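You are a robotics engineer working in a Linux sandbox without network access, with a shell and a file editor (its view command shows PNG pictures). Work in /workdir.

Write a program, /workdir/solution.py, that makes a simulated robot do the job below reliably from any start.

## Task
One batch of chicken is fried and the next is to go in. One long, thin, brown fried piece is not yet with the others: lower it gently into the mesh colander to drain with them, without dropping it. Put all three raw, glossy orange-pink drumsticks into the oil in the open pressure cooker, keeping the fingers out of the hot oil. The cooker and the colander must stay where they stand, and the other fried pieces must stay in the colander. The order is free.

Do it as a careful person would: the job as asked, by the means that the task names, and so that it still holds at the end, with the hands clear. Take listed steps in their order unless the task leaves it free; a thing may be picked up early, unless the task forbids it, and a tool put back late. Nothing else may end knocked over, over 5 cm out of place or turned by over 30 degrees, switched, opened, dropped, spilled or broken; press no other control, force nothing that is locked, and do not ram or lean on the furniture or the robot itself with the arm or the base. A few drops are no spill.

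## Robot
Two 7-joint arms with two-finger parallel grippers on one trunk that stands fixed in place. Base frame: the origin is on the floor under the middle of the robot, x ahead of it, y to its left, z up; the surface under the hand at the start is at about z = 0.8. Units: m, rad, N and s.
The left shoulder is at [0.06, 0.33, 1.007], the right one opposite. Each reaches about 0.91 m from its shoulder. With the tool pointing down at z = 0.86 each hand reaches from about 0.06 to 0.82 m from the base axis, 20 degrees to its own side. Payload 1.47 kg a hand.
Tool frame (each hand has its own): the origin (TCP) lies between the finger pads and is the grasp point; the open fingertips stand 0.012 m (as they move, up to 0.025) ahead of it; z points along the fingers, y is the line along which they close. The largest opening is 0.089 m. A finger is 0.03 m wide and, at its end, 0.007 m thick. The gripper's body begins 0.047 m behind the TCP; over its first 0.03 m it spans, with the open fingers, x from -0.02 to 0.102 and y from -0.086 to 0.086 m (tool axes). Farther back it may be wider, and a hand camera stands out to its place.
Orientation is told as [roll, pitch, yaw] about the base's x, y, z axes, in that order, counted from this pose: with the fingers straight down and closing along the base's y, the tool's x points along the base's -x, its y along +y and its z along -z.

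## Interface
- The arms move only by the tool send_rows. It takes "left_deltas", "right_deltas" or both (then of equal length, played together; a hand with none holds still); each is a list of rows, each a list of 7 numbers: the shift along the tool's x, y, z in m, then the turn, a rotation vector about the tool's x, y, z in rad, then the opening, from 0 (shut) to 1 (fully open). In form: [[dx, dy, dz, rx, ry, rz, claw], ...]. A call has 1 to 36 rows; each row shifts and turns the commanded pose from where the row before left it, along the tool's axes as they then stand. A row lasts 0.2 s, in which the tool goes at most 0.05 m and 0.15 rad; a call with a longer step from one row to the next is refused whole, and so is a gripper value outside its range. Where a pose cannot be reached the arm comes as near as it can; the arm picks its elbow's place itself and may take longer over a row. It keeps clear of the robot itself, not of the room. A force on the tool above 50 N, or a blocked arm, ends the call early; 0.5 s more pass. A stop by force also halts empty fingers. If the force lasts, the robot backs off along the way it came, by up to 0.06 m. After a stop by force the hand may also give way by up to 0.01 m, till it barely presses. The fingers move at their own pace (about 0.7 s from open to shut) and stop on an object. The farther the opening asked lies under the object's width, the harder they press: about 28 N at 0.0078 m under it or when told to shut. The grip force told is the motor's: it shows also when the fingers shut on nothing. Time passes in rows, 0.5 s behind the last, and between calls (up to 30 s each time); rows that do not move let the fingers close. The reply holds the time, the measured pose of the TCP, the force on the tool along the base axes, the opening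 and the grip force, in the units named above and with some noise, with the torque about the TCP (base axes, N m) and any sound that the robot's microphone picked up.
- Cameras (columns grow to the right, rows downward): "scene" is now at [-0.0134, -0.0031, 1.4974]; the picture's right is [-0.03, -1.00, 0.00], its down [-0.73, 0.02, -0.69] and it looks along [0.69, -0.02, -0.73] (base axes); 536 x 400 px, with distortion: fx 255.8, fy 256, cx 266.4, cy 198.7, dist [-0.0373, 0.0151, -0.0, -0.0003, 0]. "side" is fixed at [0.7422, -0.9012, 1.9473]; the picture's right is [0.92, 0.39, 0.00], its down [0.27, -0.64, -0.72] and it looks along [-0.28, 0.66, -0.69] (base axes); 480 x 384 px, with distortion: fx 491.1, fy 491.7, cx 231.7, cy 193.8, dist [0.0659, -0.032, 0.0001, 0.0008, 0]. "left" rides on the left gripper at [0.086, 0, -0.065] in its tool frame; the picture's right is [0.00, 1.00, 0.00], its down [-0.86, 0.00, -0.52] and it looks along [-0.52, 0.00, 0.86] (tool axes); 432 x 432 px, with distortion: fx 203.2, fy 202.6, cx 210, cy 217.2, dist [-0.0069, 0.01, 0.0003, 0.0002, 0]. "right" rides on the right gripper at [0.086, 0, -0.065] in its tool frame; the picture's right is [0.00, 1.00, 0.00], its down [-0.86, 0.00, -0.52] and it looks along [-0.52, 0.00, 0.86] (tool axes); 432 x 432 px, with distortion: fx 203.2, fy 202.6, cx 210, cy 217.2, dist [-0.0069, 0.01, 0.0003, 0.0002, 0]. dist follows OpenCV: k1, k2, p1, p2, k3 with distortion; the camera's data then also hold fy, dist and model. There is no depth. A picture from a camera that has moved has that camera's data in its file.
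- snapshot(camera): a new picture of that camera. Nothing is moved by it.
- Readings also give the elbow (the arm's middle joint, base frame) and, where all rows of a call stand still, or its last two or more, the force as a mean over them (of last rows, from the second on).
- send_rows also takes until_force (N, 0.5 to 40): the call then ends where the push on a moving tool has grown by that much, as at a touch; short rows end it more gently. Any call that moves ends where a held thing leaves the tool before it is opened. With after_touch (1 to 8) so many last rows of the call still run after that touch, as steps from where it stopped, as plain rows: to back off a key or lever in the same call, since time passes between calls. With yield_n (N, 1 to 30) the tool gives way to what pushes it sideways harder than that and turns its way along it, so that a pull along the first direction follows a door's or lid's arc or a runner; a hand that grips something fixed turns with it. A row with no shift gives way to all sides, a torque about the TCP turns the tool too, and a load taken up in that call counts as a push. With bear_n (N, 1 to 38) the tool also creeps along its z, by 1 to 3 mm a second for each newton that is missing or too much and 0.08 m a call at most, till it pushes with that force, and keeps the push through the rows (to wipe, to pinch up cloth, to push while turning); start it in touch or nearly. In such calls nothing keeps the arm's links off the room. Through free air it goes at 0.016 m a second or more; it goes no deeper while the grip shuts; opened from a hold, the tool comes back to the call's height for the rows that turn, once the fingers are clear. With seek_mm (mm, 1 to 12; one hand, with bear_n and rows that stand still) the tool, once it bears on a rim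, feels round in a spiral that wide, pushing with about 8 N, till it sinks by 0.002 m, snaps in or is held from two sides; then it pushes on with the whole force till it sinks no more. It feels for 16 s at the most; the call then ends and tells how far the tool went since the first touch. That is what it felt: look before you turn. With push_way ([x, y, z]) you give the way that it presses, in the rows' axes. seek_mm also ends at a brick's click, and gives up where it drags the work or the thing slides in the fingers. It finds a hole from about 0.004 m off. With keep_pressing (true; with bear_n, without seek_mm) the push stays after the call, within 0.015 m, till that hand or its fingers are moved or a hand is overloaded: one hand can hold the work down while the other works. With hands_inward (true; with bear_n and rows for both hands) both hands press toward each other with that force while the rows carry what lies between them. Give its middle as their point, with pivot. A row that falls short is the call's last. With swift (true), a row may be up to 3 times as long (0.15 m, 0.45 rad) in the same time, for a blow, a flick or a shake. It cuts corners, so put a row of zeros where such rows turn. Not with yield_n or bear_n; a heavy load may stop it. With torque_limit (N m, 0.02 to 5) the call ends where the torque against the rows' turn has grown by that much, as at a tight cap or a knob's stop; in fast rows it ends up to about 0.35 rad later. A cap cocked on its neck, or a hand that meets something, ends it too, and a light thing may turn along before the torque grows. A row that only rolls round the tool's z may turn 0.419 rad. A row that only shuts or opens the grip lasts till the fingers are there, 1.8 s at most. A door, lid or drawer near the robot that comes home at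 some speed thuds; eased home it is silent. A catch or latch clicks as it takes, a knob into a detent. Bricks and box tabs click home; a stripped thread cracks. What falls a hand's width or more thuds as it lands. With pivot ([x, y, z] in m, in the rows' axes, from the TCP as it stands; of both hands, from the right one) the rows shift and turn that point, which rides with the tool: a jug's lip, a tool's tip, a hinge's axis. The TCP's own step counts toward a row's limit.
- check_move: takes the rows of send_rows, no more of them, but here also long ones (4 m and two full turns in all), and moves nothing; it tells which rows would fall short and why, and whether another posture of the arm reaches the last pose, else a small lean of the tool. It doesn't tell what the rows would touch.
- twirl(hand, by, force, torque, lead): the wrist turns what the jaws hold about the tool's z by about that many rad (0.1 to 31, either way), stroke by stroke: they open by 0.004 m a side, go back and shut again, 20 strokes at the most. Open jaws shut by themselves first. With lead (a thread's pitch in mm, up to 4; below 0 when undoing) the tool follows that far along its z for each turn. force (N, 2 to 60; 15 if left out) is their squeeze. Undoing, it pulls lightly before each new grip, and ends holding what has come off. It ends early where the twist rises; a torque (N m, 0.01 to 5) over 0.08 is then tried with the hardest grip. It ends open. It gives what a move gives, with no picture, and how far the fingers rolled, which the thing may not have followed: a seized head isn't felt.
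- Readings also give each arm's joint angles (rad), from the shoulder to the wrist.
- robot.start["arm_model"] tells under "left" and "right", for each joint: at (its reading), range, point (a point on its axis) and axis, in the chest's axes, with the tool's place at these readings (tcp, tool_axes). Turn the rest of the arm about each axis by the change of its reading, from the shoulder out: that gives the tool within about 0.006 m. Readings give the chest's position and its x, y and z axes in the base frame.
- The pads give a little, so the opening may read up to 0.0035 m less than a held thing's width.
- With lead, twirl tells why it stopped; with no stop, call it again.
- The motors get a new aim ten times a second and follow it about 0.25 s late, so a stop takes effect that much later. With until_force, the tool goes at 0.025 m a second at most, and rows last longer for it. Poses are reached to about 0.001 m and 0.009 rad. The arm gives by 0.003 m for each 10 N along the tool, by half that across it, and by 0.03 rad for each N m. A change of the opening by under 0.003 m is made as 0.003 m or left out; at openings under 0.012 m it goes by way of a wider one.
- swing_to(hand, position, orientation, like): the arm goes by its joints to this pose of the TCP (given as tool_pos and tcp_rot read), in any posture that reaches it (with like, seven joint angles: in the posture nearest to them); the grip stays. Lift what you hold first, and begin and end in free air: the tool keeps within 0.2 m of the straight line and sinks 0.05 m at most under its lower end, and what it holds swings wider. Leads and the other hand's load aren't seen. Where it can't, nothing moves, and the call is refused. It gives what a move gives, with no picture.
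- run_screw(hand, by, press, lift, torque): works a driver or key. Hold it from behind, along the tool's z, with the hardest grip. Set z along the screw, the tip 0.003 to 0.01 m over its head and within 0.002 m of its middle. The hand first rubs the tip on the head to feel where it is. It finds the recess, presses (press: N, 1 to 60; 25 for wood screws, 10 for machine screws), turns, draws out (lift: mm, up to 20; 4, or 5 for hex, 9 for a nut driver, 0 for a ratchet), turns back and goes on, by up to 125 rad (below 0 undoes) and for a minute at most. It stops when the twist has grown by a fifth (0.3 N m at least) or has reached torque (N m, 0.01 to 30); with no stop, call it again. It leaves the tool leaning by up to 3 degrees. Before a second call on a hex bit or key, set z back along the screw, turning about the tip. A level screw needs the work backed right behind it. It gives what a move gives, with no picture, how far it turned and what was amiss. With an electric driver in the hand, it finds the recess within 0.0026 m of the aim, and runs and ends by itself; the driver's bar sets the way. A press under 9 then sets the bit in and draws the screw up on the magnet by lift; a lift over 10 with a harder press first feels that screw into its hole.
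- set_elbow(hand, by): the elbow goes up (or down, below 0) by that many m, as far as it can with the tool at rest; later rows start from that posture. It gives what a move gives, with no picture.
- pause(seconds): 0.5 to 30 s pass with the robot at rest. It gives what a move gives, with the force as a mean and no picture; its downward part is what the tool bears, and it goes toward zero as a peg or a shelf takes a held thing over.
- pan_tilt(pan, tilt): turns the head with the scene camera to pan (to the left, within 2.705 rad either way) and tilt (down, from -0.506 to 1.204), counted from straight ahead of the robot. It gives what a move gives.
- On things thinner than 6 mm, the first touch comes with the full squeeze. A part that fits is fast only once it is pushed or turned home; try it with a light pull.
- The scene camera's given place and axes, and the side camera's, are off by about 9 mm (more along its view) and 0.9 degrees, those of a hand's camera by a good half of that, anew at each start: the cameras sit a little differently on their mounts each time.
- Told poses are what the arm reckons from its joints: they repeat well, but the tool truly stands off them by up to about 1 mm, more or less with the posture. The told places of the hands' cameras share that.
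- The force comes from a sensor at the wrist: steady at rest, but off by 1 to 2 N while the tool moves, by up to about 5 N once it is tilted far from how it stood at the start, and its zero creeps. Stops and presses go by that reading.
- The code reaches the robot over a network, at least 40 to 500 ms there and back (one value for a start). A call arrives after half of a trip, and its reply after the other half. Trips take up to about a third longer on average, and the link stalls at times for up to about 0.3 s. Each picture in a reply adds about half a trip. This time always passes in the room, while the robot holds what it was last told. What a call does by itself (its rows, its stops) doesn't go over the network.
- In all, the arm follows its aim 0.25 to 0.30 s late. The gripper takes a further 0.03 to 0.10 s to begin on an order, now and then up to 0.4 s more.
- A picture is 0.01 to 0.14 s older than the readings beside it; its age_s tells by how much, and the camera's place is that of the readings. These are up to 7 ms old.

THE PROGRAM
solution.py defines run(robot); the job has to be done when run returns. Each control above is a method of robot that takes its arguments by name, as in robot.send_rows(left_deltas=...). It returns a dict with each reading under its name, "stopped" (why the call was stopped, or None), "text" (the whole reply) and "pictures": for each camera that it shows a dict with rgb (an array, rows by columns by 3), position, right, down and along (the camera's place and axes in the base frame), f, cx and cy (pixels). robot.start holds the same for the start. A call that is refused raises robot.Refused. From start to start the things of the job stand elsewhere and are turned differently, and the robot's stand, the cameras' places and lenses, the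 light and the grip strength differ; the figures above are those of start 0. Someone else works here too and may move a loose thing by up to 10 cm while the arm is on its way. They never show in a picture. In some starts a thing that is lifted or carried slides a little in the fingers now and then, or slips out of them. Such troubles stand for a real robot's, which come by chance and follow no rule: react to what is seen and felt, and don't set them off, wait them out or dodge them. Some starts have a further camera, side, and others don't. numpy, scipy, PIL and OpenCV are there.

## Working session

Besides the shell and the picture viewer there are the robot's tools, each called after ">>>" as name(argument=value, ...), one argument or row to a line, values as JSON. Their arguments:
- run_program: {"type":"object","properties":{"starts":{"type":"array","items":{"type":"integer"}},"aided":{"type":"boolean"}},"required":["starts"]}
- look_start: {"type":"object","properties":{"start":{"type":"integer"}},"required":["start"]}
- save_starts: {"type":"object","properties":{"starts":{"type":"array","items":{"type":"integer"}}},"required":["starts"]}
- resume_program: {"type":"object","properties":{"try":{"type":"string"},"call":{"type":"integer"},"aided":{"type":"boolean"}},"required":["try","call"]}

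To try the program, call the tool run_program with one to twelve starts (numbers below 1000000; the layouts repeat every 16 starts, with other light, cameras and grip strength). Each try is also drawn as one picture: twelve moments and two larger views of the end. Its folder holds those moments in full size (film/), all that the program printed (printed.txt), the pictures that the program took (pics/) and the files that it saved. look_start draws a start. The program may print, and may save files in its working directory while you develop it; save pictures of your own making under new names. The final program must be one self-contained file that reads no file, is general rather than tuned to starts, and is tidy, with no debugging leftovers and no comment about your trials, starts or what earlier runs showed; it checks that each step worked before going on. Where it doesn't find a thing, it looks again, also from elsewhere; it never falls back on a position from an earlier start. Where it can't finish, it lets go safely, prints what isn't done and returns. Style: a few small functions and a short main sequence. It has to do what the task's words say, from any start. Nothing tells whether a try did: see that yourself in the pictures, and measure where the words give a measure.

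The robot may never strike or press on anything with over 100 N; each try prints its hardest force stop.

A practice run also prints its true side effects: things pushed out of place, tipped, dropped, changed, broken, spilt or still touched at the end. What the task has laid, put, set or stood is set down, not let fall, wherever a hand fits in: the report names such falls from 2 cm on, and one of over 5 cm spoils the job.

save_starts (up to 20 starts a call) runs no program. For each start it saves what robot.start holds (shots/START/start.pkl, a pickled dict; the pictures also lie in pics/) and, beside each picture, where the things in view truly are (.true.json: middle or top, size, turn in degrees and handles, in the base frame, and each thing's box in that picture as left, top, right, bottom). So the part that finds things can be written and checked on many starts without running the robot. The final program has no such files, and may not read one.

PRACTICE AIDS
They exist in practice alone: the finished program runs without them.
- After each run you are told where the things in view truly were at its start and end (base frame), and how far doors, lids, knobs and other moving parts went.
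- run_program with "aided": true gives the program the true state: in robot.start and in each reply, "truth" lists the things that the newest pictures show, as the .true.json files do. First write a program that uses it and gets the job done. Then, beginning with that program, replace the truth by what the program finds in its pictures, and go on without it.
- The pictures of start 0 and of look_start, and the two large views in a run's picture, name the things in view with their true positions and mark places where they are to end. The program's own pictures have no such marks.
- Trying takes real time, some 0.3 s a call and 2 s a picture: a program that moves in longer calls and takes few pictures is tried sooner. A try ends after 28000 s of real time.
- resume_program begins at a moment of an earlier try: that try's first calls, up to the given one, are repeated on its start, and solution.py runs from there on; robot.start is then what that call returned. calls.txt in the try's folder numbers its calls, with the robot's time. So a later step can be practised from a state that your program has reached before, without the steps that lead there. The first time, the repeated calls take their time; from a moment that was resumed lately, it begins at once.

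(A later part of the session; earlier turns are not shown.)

```bash
cd /workdir; mkdir -p v; cat > mont.py <<'E'
import sys,cv2,numpy as np
def mont(files,out,cols,scale=1.0,label=True):
    ims=[cv2.imread(f) if isinstance(f,str) else f for f in files]
    ims=[cv2.resize(i,None,fx=scale,fy=scale,interpolation=cv2.INTER_CUBIC if scale>1 else cv2.INTER_AREA) for i in ims]
    h=max(i.shape[0] for i in ims);w=max(i.shape[1] for i in ims)
    rows=(len(ims)+cols-1)//cols
    M=np.zeros((rows*h,cols*w,3),np.uint8)
    for k,i in enumerate(ims):
        if label and isinstance(files[k],str): cv2.putText(i,files[k][-34:],(3,12),0,0.42,(0,255,255),1)
        M[k//cols*h:k//cols*h+i.shape[0],k%cols*w:k%cols*w+i.shape[1]]=i
    cv2.imwrite(out,M)
if __name__=='__main__':
    mont(sys.argv[4:],sys.argv[1],int(sys.argv[2]),float(sys.argv[3]))
E
python3 mont.py v/a.png 3 1.0 $(for i in 0 1 2 3 4 5 6 7 8; do echo shots/$i/pics/000_scene.png; done)
python3 mont.py v/b.png 3 1.0 $(for i in 9 10 11 12 13 14 15; do echo shots/$i/pics/000_scene.png; done)
```

```text
(no output)
```

View /workdir/v/a.png

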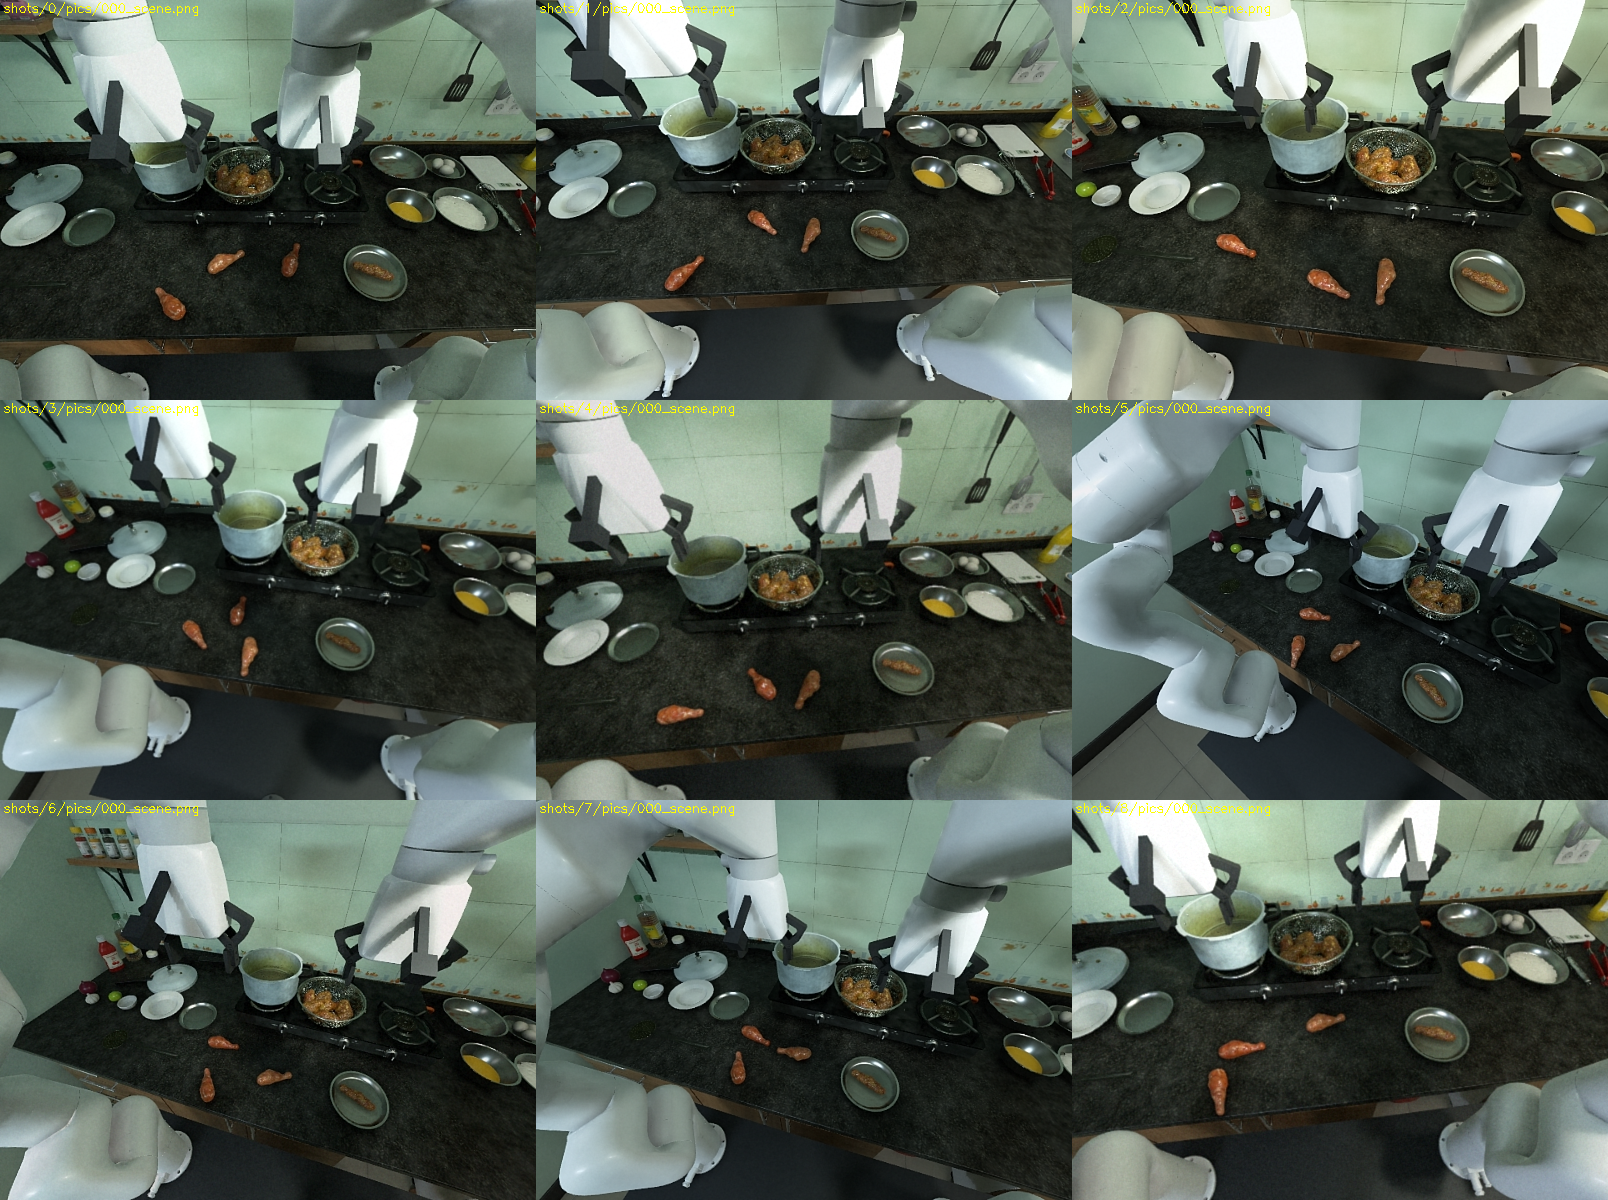

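View /workdir/v/b.png

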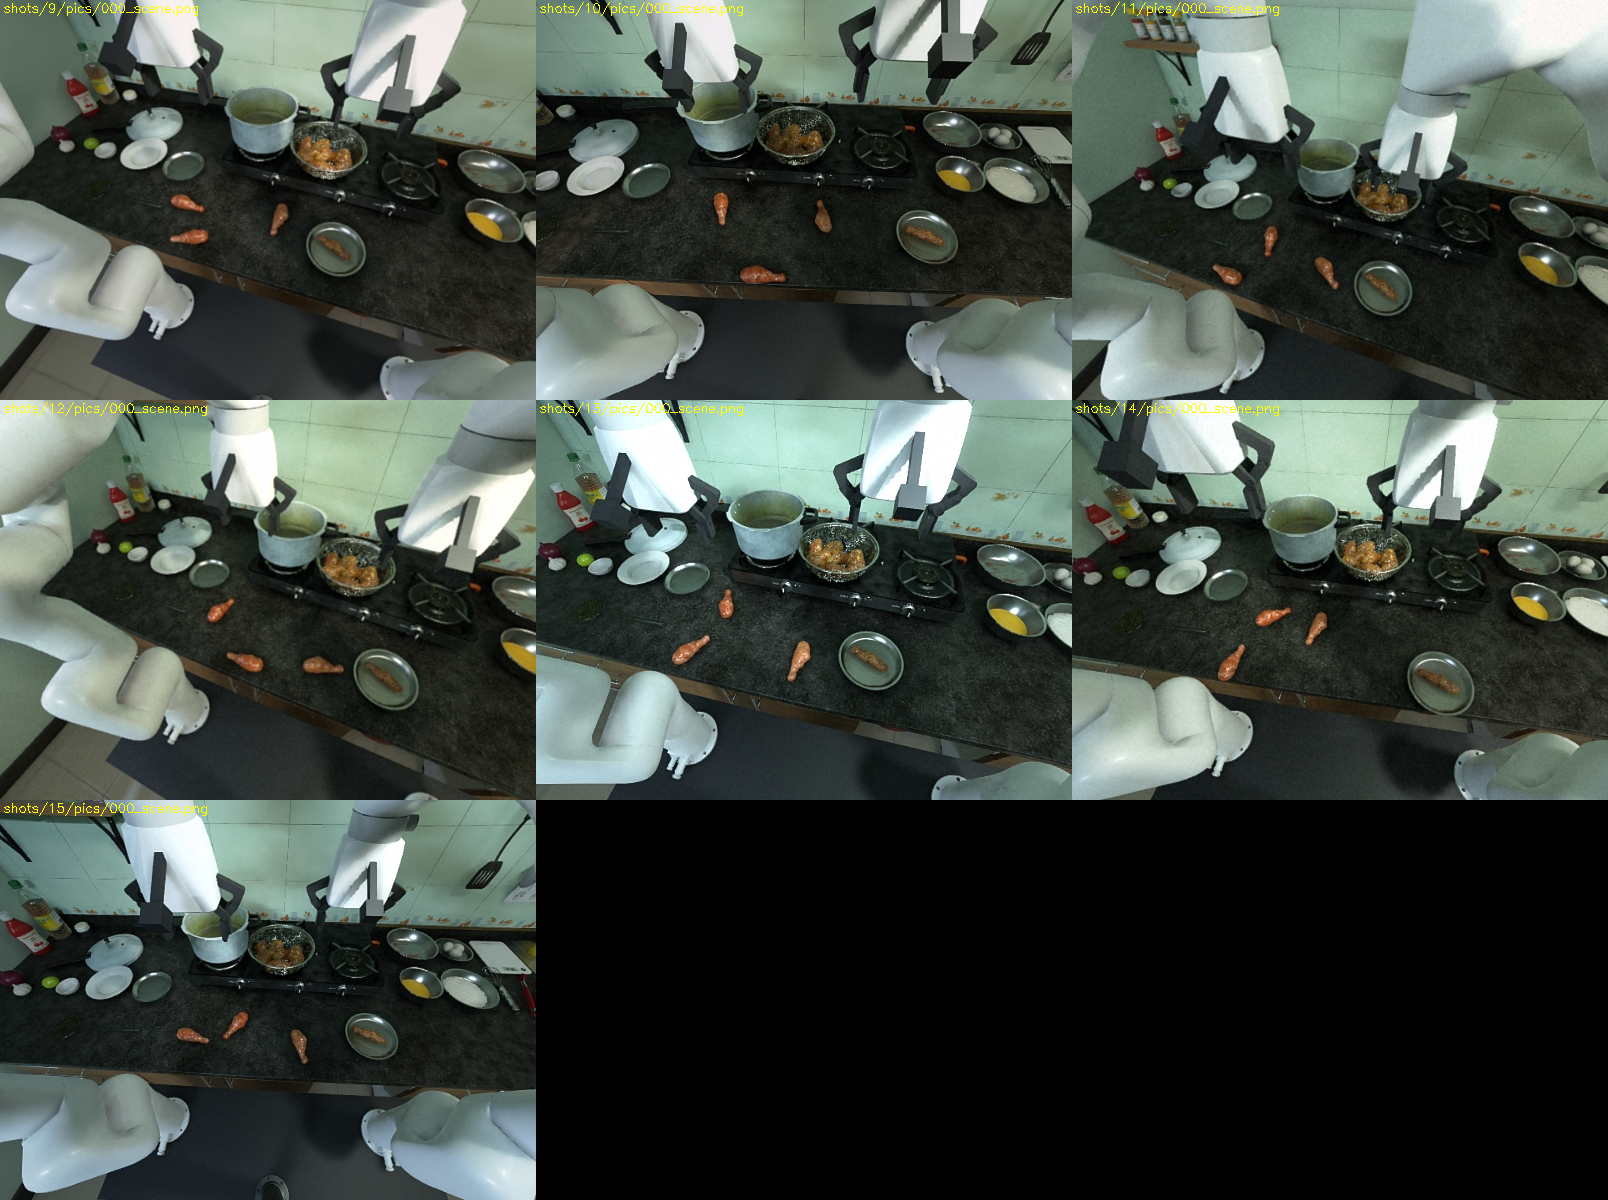

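```bash
cd /workdir; python3 mont.py v/a.png 4 1.0 $(for i in 2 3 4 5 6 7 8 9 10 11 12 13; do echo shots/$i/pics/000_left.png; done)
python3 mont.py v/b.png 2 2.0 $(for i in 3 5 12 14; do echo shots/$i/pics/000_side.png; done)
```

```text
(no output)
```

View /workdir/v/a.png

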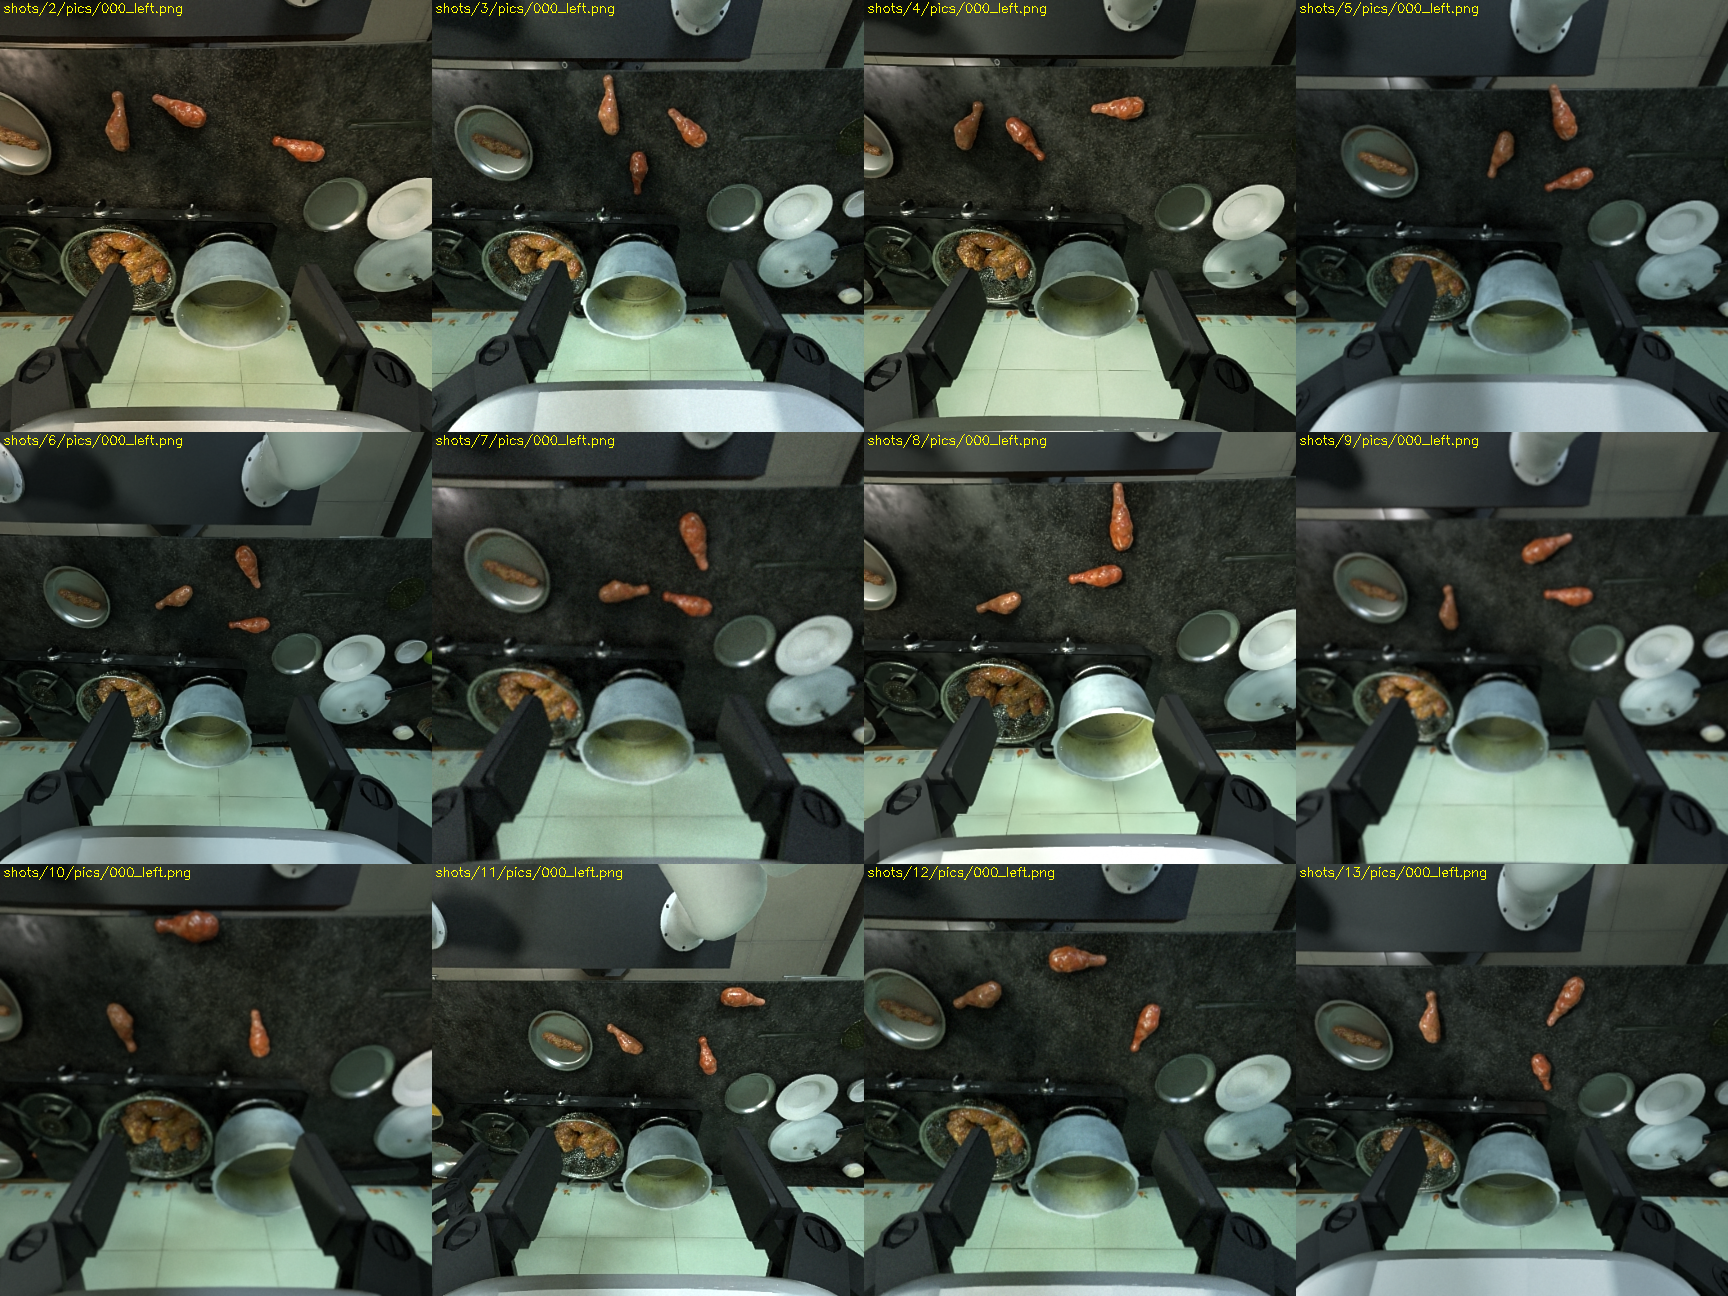

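View /workdir/v/b.png

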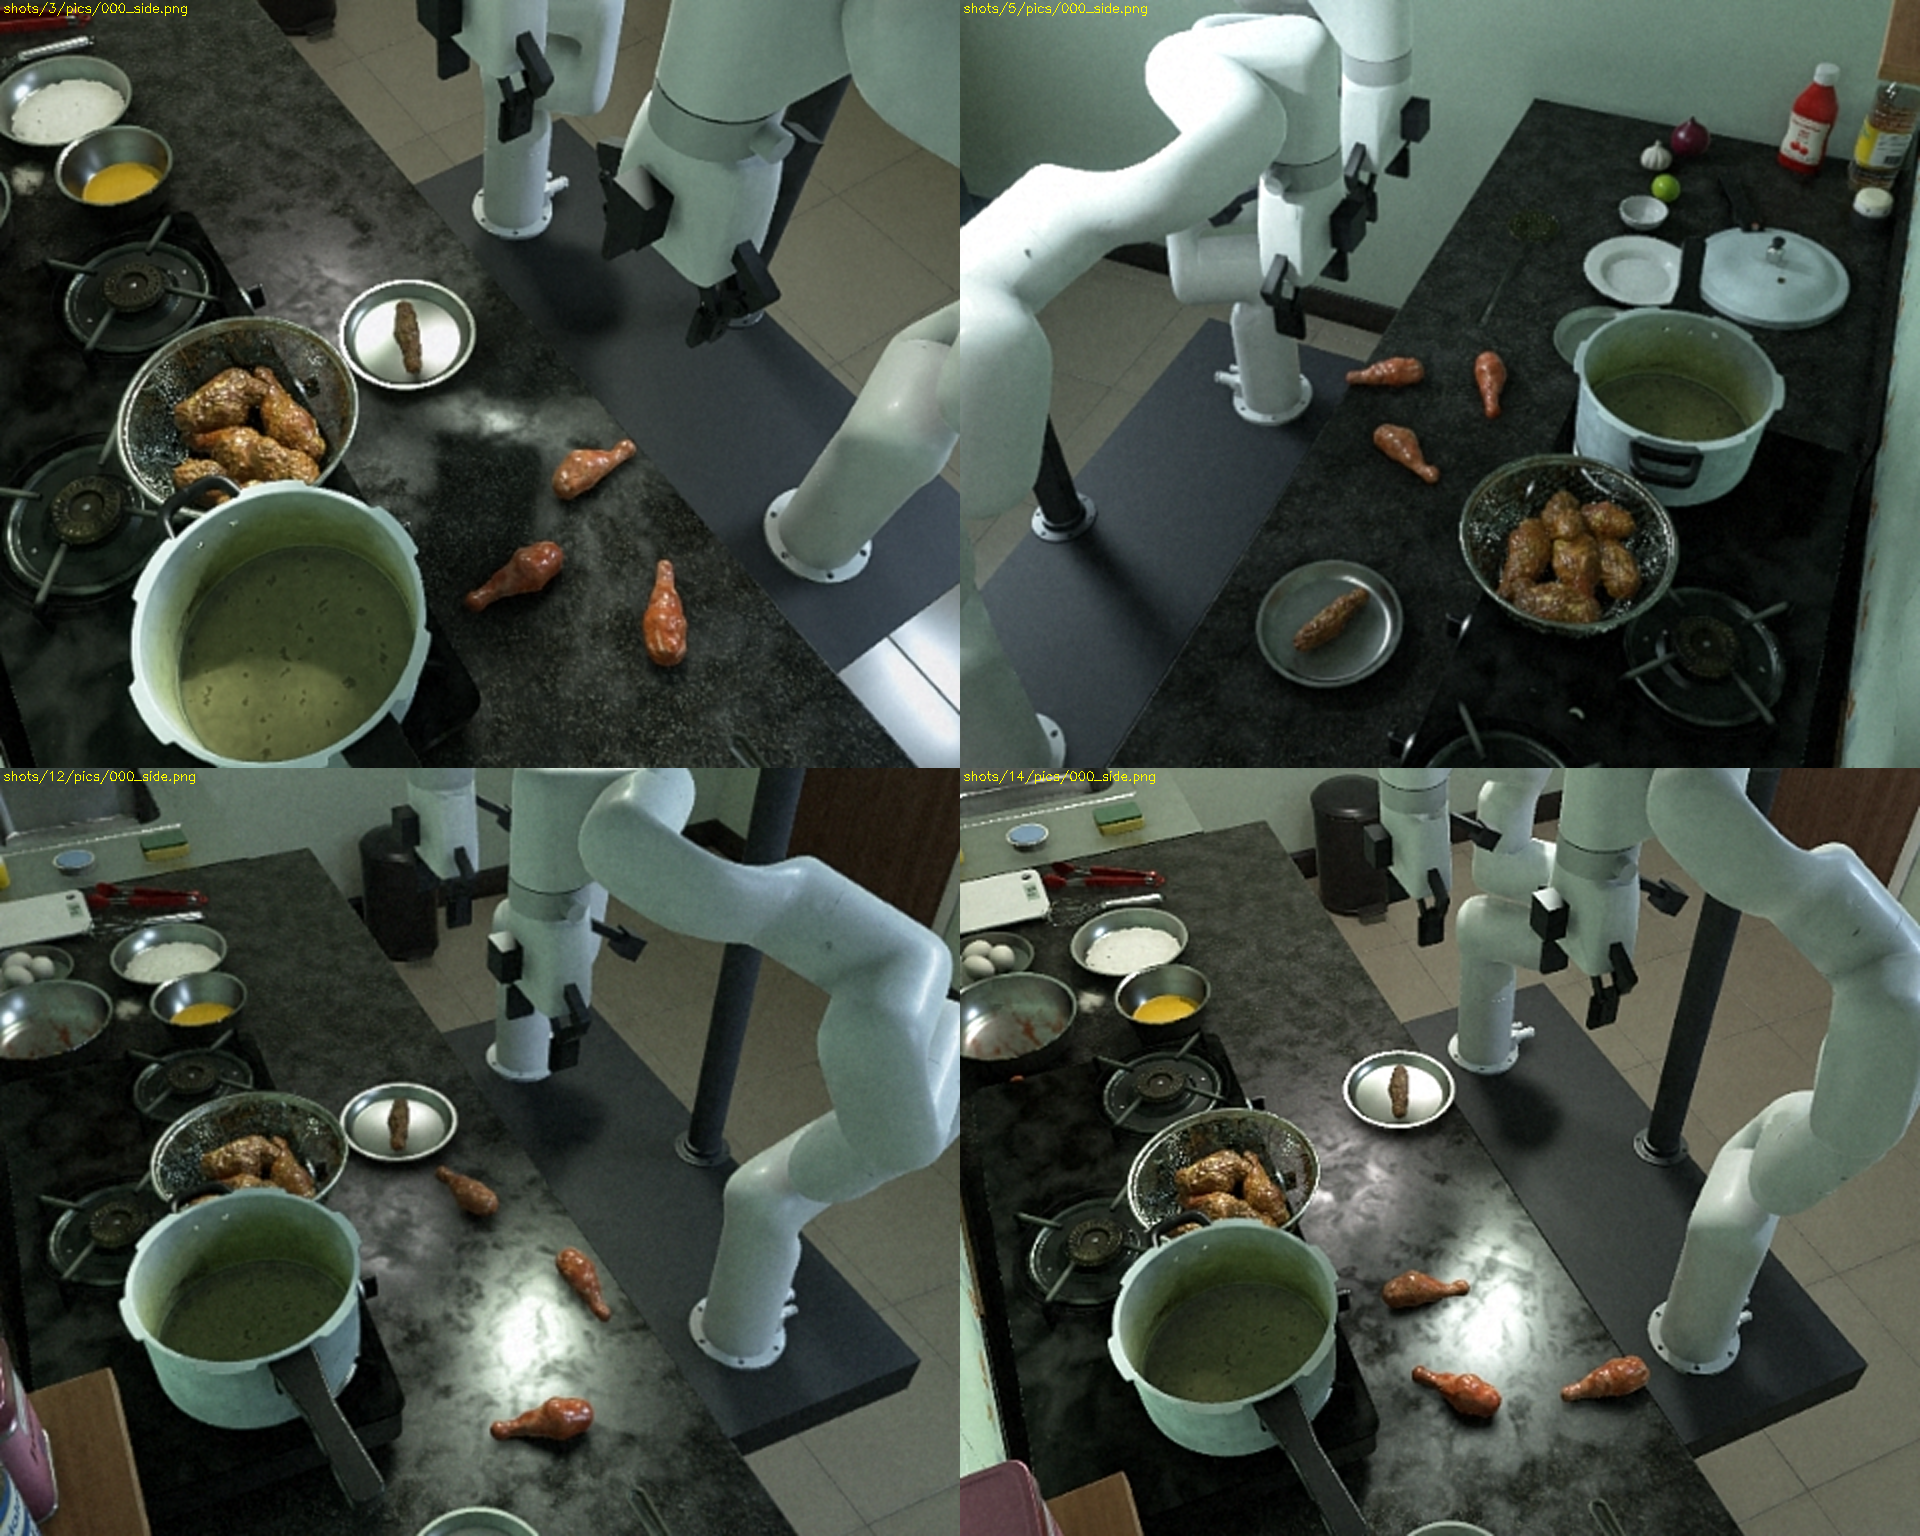

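```bash
cd /workdir; cat > geo.py <<'E'
import numpy as np,cv2,pickle,json,glob
def proj(p,P):
    P=np.asarray(P,float); d=P-np.array(p['position'])
    x=d@np.array(p['right']);y=d@np.array(p['down']);z=d@np.array(p['along'])
    x=x/z;y=y/z;k1,k2,p1,p2,k3=p.get('dist',[0]*5);r=x*x+y*y;f=1+k1*r+k2*r*r+k3*r**3
    return np.stack([p['f']*(x*f+2*p1*x*y+p2*(r+2*x*x))+p['cx'],p.get('fy',p['f'])*(y*f+p1*(r+2*y*y)+2*p2*x*y)+p['cy']],-1)
def circ(c,r,z,n=90):
    a=np.linspace(0,2*np.pi,n);return np.stack([c[0]+r*np.cos(a),c[1]+r*np.sin(a),z+0*a],-1)
def load(s): return pickle.load(open(f'shots/{s}/start.pkl','rb'))
def loadpic(f):
    p=json.load(open(f[:-4]+'.json'))
    for k in ('position','right','down','along','dist'):
        if k in p: p[k]=np.array(p[k])
    p['rgb']=cv2.imread(f)[:,:,::-1].copy(); return p
def truth(s):
    seen={}
    for f in glob.glob(f'shots/{s}/pics/*.true.json'):
        for t in json.load(open(f))['things']:
            seen[(t['name'],str(t.get('centre',t.get('top'))))]=t
    return list(seen.values())
E
python3 - <<'E'
from geo import *
for s in range(16):
    d=load(s)
    for h in('left','right'):
        p=d['pictures'][h];R=np.diag([-1,1,-1.])
        print(s,h,(R@(p['position']-d[h+'_tool_pos'])).round(4),(R@p['along']).round(3),(R@p['right']).round(3),p['f'],p['cx'],p['cy'],end=' | ')
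    print()
d=load(3);p=d['pictures']['side'];S=4
im=cv2.resize(p['rgb'][:,:,::-1],None,fx=S,fy=S,interpolation=cv2.INTER_CUBIC)
for r,z,c in[(0.105,1.055,(0,0,255)),(0.115,1.055,(0,0,255)),(0.1,0.96,(255,0,0)),(0.1,0.98,(0,255,255))]:
    uv=(proj(p,circ((0.672,0.19),r,z))+.5)*S
    cv2.polylines(im,[uv.astype(np.int32)],False,c,1)
cv2.imwrite('v/a.png',im[600:,100:1100])
E
```

```text
0 left [ 0.086   0.0006 -0.0647] [-0.519  0.001  0.855] [ 0.     1.    -0.001] 203.2 210.0 217.2 | 0 right [ 0.086  -0.0006 -0.0648] [-0.518  0.002  0.855] [ 0.001  1.    -0.002] 203.2 210.0 217.2 | 
1 left [ 0.0861  0.0006 -0.0643] [-0.52  -0.     0.854] [0. 1. 0.] 203.2 210.0 217.2 | 1 right [ 0.0859 -0.0009 -0.0651] [-0.517  0.     0.856] [-0.001  1.    -0.001] 203.2 210.0 217.2 | 
2 left [ 0.0864  0.0012 -0.0647] [-0.517  0.002  0.856] [ 0.002  1.    -0.001] 203.2 210.0 217.2 | 2 right [ 0.0859 -0.0012 -0.0651] [-0.518  0.002  0.855] [ 0.002  1.    -0.001] 203.2 210.0 217.2 | 
3 left [ 0.0863 -0.0007 -0.0645] [-0.518 -0.004  0.856] [-0.004  1.     0.002] 203.2 210.0 217.2 | 3 right [ 0.0867  0.0007 -0.0656] [-0.516 -0.004  0.856] [-0.002  1.     0.003] 203.2 210.0 217.2 | 
4 left [ 0.085  -0.0001 -0.0644] [-0.517  0.004  0.856] [ 0.     1.    -0.005] 203.2 210.0 217.2 | 4 right [ 0.0871 -0.0006 -0.0652] [-0.517 -0.001  0.856] [-0.  1.  0.] 203.2 210.0 217.2 | 
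5 left [ 0.086  -0.0011 -0.0647] [-0.517  0.     0.856] [ 0.  1. -0.] 203.2 210.0 217.2 | 5 right [ 0.0869  0.0009 -0.0654] [-0.515  0.     0.857] [0. 1. 0.] 203.2 210.0 217.2 | 
6 left [ 0.0869 -0.0007 -0.0646] [-0.517  0.     0.856] [-0.001  1.    -0.001] 203.2 210.0 217.2 | 6 right [ 0.0864  0.0008 -0.0652] [-0.518  0.     0.856] [-0.     1.    -0.001] 203.2 210.0 217.2 | 
7 left [ 0.0854  0.0003 -0.0648] [-0.515 -0.002  0.857] [-0.003  1.     0.001] 203.2 210.0 217.2 | 7 right [ 0.0872 -0.0009 -0.0653] [-0.517  0.001  0.856] [ 0.     1.    -0.001] 203.2 210.0 217.2 | 
8 left [ 0.0858  0.0004 -0.0646] [-0.517  0.     0.856] [-0.  1. -0.] 203.2 210.0 217.2 | 8 right [ 0.0865 -0.001  -0.0651] [-0.518  0.     0.855] [-0.     1.    -0.001] 203.2 210.0 217.2 | 
9 left [ 0.0865  0.0008 -0.0645] [-0.517  0.001  0.856] [0.002 1.    0.   ] 203.2 210.0 217.2 | 9 right [ 0.0857 -0.0007 -0.0651] [-0.517 -0.     0.856] [0.    1.    0.001] 203.2 210.0 217.2 | 
10 left [ 0.0862 -0.0016 -0.0649] [-0.514  0.003  0.858] [ 0.005  1.    -0.   ] 203.2 210.0 217.2 | 10 right [ 0.0869  0.0011 -0.0649] [-0.518 -0.001  0.856] [-0.001  1.     0.   ] 203.2 210.0 217.2 | 
11 left [ 0.0855  0.     -0.0646] [-0.517  0.001  0.856] [ 0.     1.    -0.001] 203.2 210.0 217.2 | 11 right [ 0.0868 -0.0004 -0.0653] [-0.517  0.001  0.856] [-0.     1.    -0.001] 203.2 210.0 217.2 | 
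12 left [ 0.0873  0.0003 -0.0645] [-0.519 -0.     0.855] [0. 1. 0.] 203.2 210.0 217.2 | 12 right [ 0.0856  0.0005 -0.0648] [-0.52   0.     0.854] [0. 1. 0.] 203.2 210.0 217.2 | 
13 left [ 0.0861  0.0011 -0.0646] [-0.516  0.001  0.856] [ 0.001  1.    -0.   ] 203.2 210.0 217.2 | 13 right [ 0.0858 -0.0007 -0.0652] [-0.516 -0.001  0.856] [-0.001  1.     0.   ] 203.2 210.0 217.2 | 
14 left [ 0.0869  0.0001 -0.0645] [-0.517 -0.     0.856] [-0.002  1.    -0.001] 203.2 210.0 217.2 | 14 right [ 0.0857  0.0004 -0.0652] [-0.517  0.     0.856] [-0.  1. -0.] 203.2 210.0 217.2 | 
15 left [ 0.0837 -0.0005 -0.0619] [-0.519 -0.003  0.855] [-0.002  1.     0.002] 203.2 210.0 217.2 | 15 right [ 0.0875  0.0001 -0.0653] [-0.519 -0.001  0.855] [-0.001  1.    -0.   ] 203.2 210.0 217.2 | 
```

View /workdir/v/a.png

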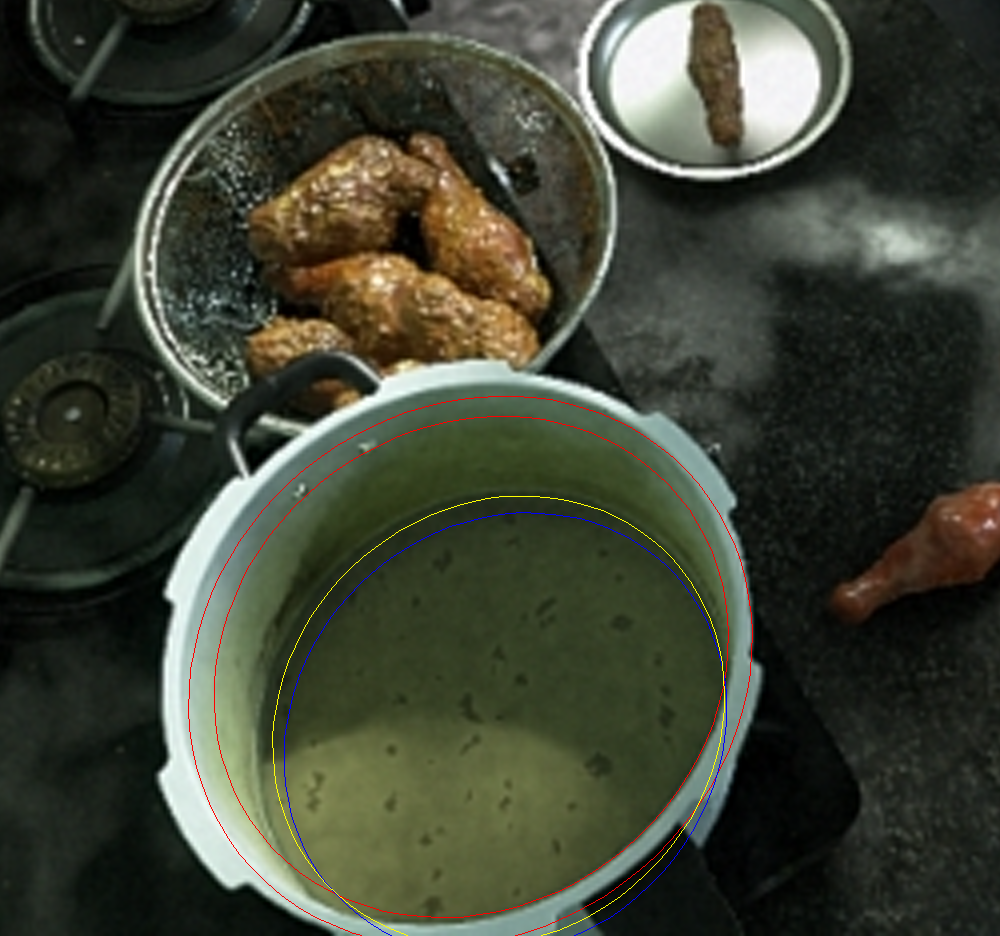

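```bash
cd /workdir; cat > lib0.py <<'E'
import numpy as np, cv2, pickle
from scipy.spatial.transform import Rotation as Rot
R0=np.diag([-1.,1,-1])
def rpy(r,p,y): return Rot.from_euler('xyz',[r,p,y]).as_matrix()@R0
class Arm:
    def __init__(s,robot,side):
        s.r=robot;s.side=side;s.read(robot.start);s.claw=min(1,s.gap/0.0888)
    def read(s,o):
        s.o=o;s.p=np.array(o[s.side+'_tool_pos']);s.R=rpy(*o[s.side+'_tcp_rot']);s.gap=o[s.side+'_finger_gap'];s.f=np.array(o[s.side+'_force'])
    def rows(s,way,step=0.04,turn=0.14):
        p,R=s.p,s.R;rows=[]
        for q,Q in way:
            q=np.array(q,float);rv=Rot.from_matrix(R.T@Q).as_rotvec()
            n=max(1,int(np.ceil(max(np.linalg.norm(q-p)/step,np.linalg.norm(rv)/turn))))
            for i in range(n):
                Ri=R@Rot.from_rotvec(rv*i/n).as_matrix()
                rows.append([*map(float,Ri.T@(q-p)/n),*map(float,rv/n),float(s.claw)])
            p,R=q,Q
        return rows
    def go(s,*way,step=0.04,turn=0.14,**kw):
        rows=s.rows(way,step,turn)
        for i in range(0,len(rows),36):
            s.read(s.r.send_rows(**{s.side+'_deltas':rows[i:i+36]},**kw))
            if s.o['stopped']: print('STOP',s.o['stopped']);break
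        print(s.side,'t',s.o['time_s'],'at',s.p,s.o[s.side+'_tcp_rot'],'err',round(np.linalg.norm(s.p-way[-1][0]),4),'f',s.f,'gap',s.gap,s.o[s.side+'_joint angles'])
        return s.o
    def grip(s,c):
        s.claw=c;s.read(s.r.send_rows(**{s.side+'_deltas':[[0,0,0,0,0,0,float(c)]]}));print('gap',s.gap,s.o[s.side+'_gripper_force']);return s.o
E
cat lib0.py > solution.py; cat >> solution.py <<'E'
def run(robot):
    L=Arm(robot,'left');Rr=Arm(robot,'right')
    T=robot.start['truth'];print(T)
    o=Rr.go(([0.3,-0.35,1.2],rpy(0,0,0)))
    print(o['text'],o.keys(),list(o.get('pictures',{})))
    c=np.array([0.672,0.19,0])
    for p,R in [([0.56,0.19,1.2],rpy(0,0,0)),([0.64,0.19,1.12],rpy(0,0,0)),([0.68,0.19,1.09],rpy(0,0.15,0)),([0.64,0.13,1.10],rpy(0,0,0)),([0.6,-0.05,1.1],rpy(0,0,0))]:
        L.go((p,R)); o=robot.snapshot(camera='left')
    print(o['text'])
    L.go(([0.35,0.1,1.1],rpy(0,0,0)))
    Rr.go(([0.35,-0.15,1.1],rpy(1.0,0,0)))
    Rr.go(([0.35,-0.15,1.1],rpy(0,-1.0,np.pi/2-0.3)))
    for yaw in (0,-0.8,-1.57):
        L.go(([0.35,0.1,1.1],rpy(0,0,yaw)))
        robot.snapshot(camera='right');robot.snapshot(camera='scene');robot.snapshot(camera='side')
    L.grip(0.25)
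    robot.snapshot(camera='right');robot.snapshot(camera='scene');robot.snapshot(camera='side');robot.snapshot(camera='left')
E
```

```text
(no output)
```

>>> run_program(
  starts=[3],
  aided=true,
)

```text
start 3: the program ran to its end; ended at 26 s after 31 calls; force stops 0; side effects: none; picture: runs/002_start3/film.png
truly, at the start (base frame, m): long fried chicken piece middle [0.351, -0.158, 0.819], turned -90.0 degrees; colander top [0.609, -0.052, 0.916], turned -90.0 degrees; marinated drumstick middle [0.426, 0.198, 0.822], turned -1.0 degrees; cooker top [0.672, 0.19, 0.935], turned -83.0 degrees; marinated drumstick middle [0.308, 0.315, 0.82], turned -129.0 degrees; marinated drumstick middle [0.262, 0.126, 0.82], turned -179.0 degrees; fried drumstick middle [0.565, -0.062, 0.936], turned -90.0 degrees; fried thigh middle [0.594, 0.005, 0.943], turned -90.0 degrees; mesh colander middle [0.609, -0.052, 0.945], turned -90.0 degrees; pressure cooker middle [0.664, 0.253, 0.993], turned -83.0 degrees; fried thigh middle [0.615, -0.111, 0.938], turned -90.0 degrees
truly, at the end (base frame, m): long fried chicken piece middle [0.351, -0.158, 0.819], turned -90.0 degrees; colander top [0.609, -0.052, 0.916], turned -90.0 degrees; marinated drumstick middle [0.426, 0.198, 0.822], turned -1.0 degrees; cooker top [0.672, 0.19, 0.935], turned -83.0 degrees; marinated drumstick middle [0.308, 0.315, 0.82], turned -129.0 degrees; marinated drumstick middle [0.262, 0.126, 0.82], turned -179.0 degrees; fried drumstick middle [0.565, -0.062, 0.936], turned -90.0 degrees; steel plate middle [0.35, -0.163, 0.811], turned -90.0 degrees; middle burner knob middle [0.517, -0.13, 0.858], turned to -0.0 degrees (shut 0.0, open 170.0); left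 burner knob middle [0.525, 0.1, 0.858], turned to -0.0 degrees (shut 0.0, open 170.0); fried thigh middle [0.594, 0.005, 0.943], turned -90.0 degrees; fried thigh middle [0.615, -0.111, 0.938], turned -90.0 degrees; mesh colander middle [0.609, -0.052, 0.945], turned -90.0 degrees; right burner knob middle [0.511, -0.293, 0.858], turned to -0.0 degrees (shut 0.0, open 170.0); small fried chicken piece middle [0.642, 0.023, 0.944], turned -89.0 degrees; fried drumstick middle [0.631, -0.053, 0.938], turned -90.0 degrees
truly, parts that move: right burner knob turns from 0 (shut) to 170 (open) degrees: -0 at the start, -0 to -0 on the way, -0 at the end; left burner knob turns from 0 (shut) to 170 (open) degrees: -0 at the start, -0 to -0 on the way, -0 at the end; middle burner knob turns from 0 (shut) to 170 (open) degrees: -0 at the start, -0 to -0 on the way, -0 at the end

right_gripper_force: 0.1
right_joint angles: [0.635, -0.742, -0.34, 1.916, -0.241, 1.93, -2.848]
right_elbow: [-0.0599, -0.4401, 1.2559]
right joints allow a turn about the tool's z of: [6.283, -1.571]
chest position: [0.0, 0.0, 1.0069]
chest axes: [[1.0, 0.0, 0.0], [0.0, 1.0, -0.0001], [0.0, 0.0001, 1.0]]
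head pan, tilt: [0.183, 0.916] dict_keys(['stopped', 'text', 'time_s', 'left_tool_pos', 'left_tcp_rot', 'left_force', 'left_ft_torque', 'left_finger_gap', 'left_gripper_force', 'left_joint angles', 'left_elbow', 'right_tool_pos', 'right_tcp_rot', 'right_force', 'right_ft_torque', 'right_finger_gap', 'right_gripper_force', 'right_joint angles', 'right_elbow', "right joints allow a turn about the tool's z of", 'chest position', 'chest axes', 'head pan, tilt', 'truth', 'pictures']) []
left t 5.0 at [0.5591 0.1909 1.2015] [0.0, 0.0, -0.002] err 0.002 f [ 0.2 -0.4 -0.1] gap 0.0888 [0.782, 0.389, -0.81, 0.942, 0.297, 1.909, -3.032]
left t 6.4 at [0.6407 0.1906 1.1177] [0.0, 0.003, -0.002] err 0.0025 f [ 0.  -0.5 -0.5] gap 0.0888 [0.59, 0.627, -0.723, 0.838, 0.408, 1.791, -3.081]
left t 7.5 at [0.6529 0.1902 1.1095] [0.0, 0.047, 0.003] err 0.0334 f [ 0.   0.2 -0.4] gap 0.0888 [0.349, 0.855, -0.579, 0.379, 0.468, 2.004, -3.007]
left t 8.7 at [0.6396 0.1294 1.1012] [0.003, 0.0, 0.003] err 0.0014 f [ 0.  -0.1  0.1] gap 0.0888 [0.572, 0.658, -0.518, 0.778, 0.311, 1.763, -2.929]
left t 10.2 at [0.6189 0.0403 1.1005] [-0.003, -0.003, 0.002] err 0.0923 f [ 0.2 -0.3  0.2] gap 0.0888 [0.571, 0.846, -0.401, 0.414, 0.319, 1.902, -2.735]
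taken
left t 13.4 at [0.3512 0.1016 1.0984] [-0.002, 0.0, 0.0] err 0.0026 f [-0.2 -0.2  0. ] gap 0.0888 [1.091, -0.387, -0.337, 2.023, -0.126, 1.485, -2.353]
right t 15.6 at [ 0.3514 -0.1505  1.0999] [0.995, -0.005, -0.002] err 0.0015 f [ 0.2 -0.6  0. ] gap 0.0888 [1.086, -1.058, -0.789, 2.583, 0.246, 0.941, -2.801]
right t 18.4 at [ 0.3495 -0.1494  1.1008] [0.063, -0.997, 1.203] err 0.0011 f [0.3 0.1 0.1] gap 0.0888 [1.798, -2.018, -0.805, 2.662, -1.119, 1.312, -3.06]
left t 20.0 at [0.3497 0.099  1.1008] [-0.002, 0.0, 0.0] err 0.0013 f [ 0.1 -0.1 -0.1] gap 0.0888 [1.093, -0.386, -0.332, 2.014, -0.122, 1.492, -2.347]
left t 22.0 at [0.3496 0.1    1.1002] [0.005, 0.002, -0.808] err 0.0004 f [ 0.1  0.1 -0.1] gap 0.0888 [1.374, -0.436, -0.539, 2.011, -0.223, 1.515, -3.06]
left t 24.1 at [0.3505 0.1005 1.0998] [-0.004, -0.002, -1.562] err 0.0007 f [ 0.  -0.3 -0.1] gap 0.0888 [2.592, -1.307, -0.791, 1.899, -0.97, 2.161, -3.056]
gap 0.022 0.0
```

```bash
cd /workdir; ls runs/002_start3 runs/002_start3/pics | grep -v json; cat runs/002_start3/calls.txt | head -12 | cut -c1-200; python3 mont.py v/a.png 3 1.4 $(ls runs/002_start3/pics/*left.png | tail -n +2)
```

```text
runs/002_start3:
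calls.txt
film
film.png
pics
printed.txt
solution.py

runs/002_start3/pics:
000_left.png
000_right.png
000_scene.png
000_side.png
004_left.png
006_left.png
008_left.png
010_left.png
013_left.png
019_right.png
020_scene.png
021_side.png
023_right.png
024_scene.png
025_side.png
027_right.png
028_scene.png
029_side.png
031_right.png
032_scene.png
033_side.png
034_left.png
1 2.2 s send_rows
2 5.0 s send_rows
3 5.1 s snapshot
4 6.4 s send_rows
5 6.5 s snapshot
6 7.5 s send_rows
7 7.5 s snapshot
8 8.7 s send_rows
9 8.8 s snapshot
10 10.2 s send_rows
11 10.2 s snapshot
12 13.4 s send_rows
```

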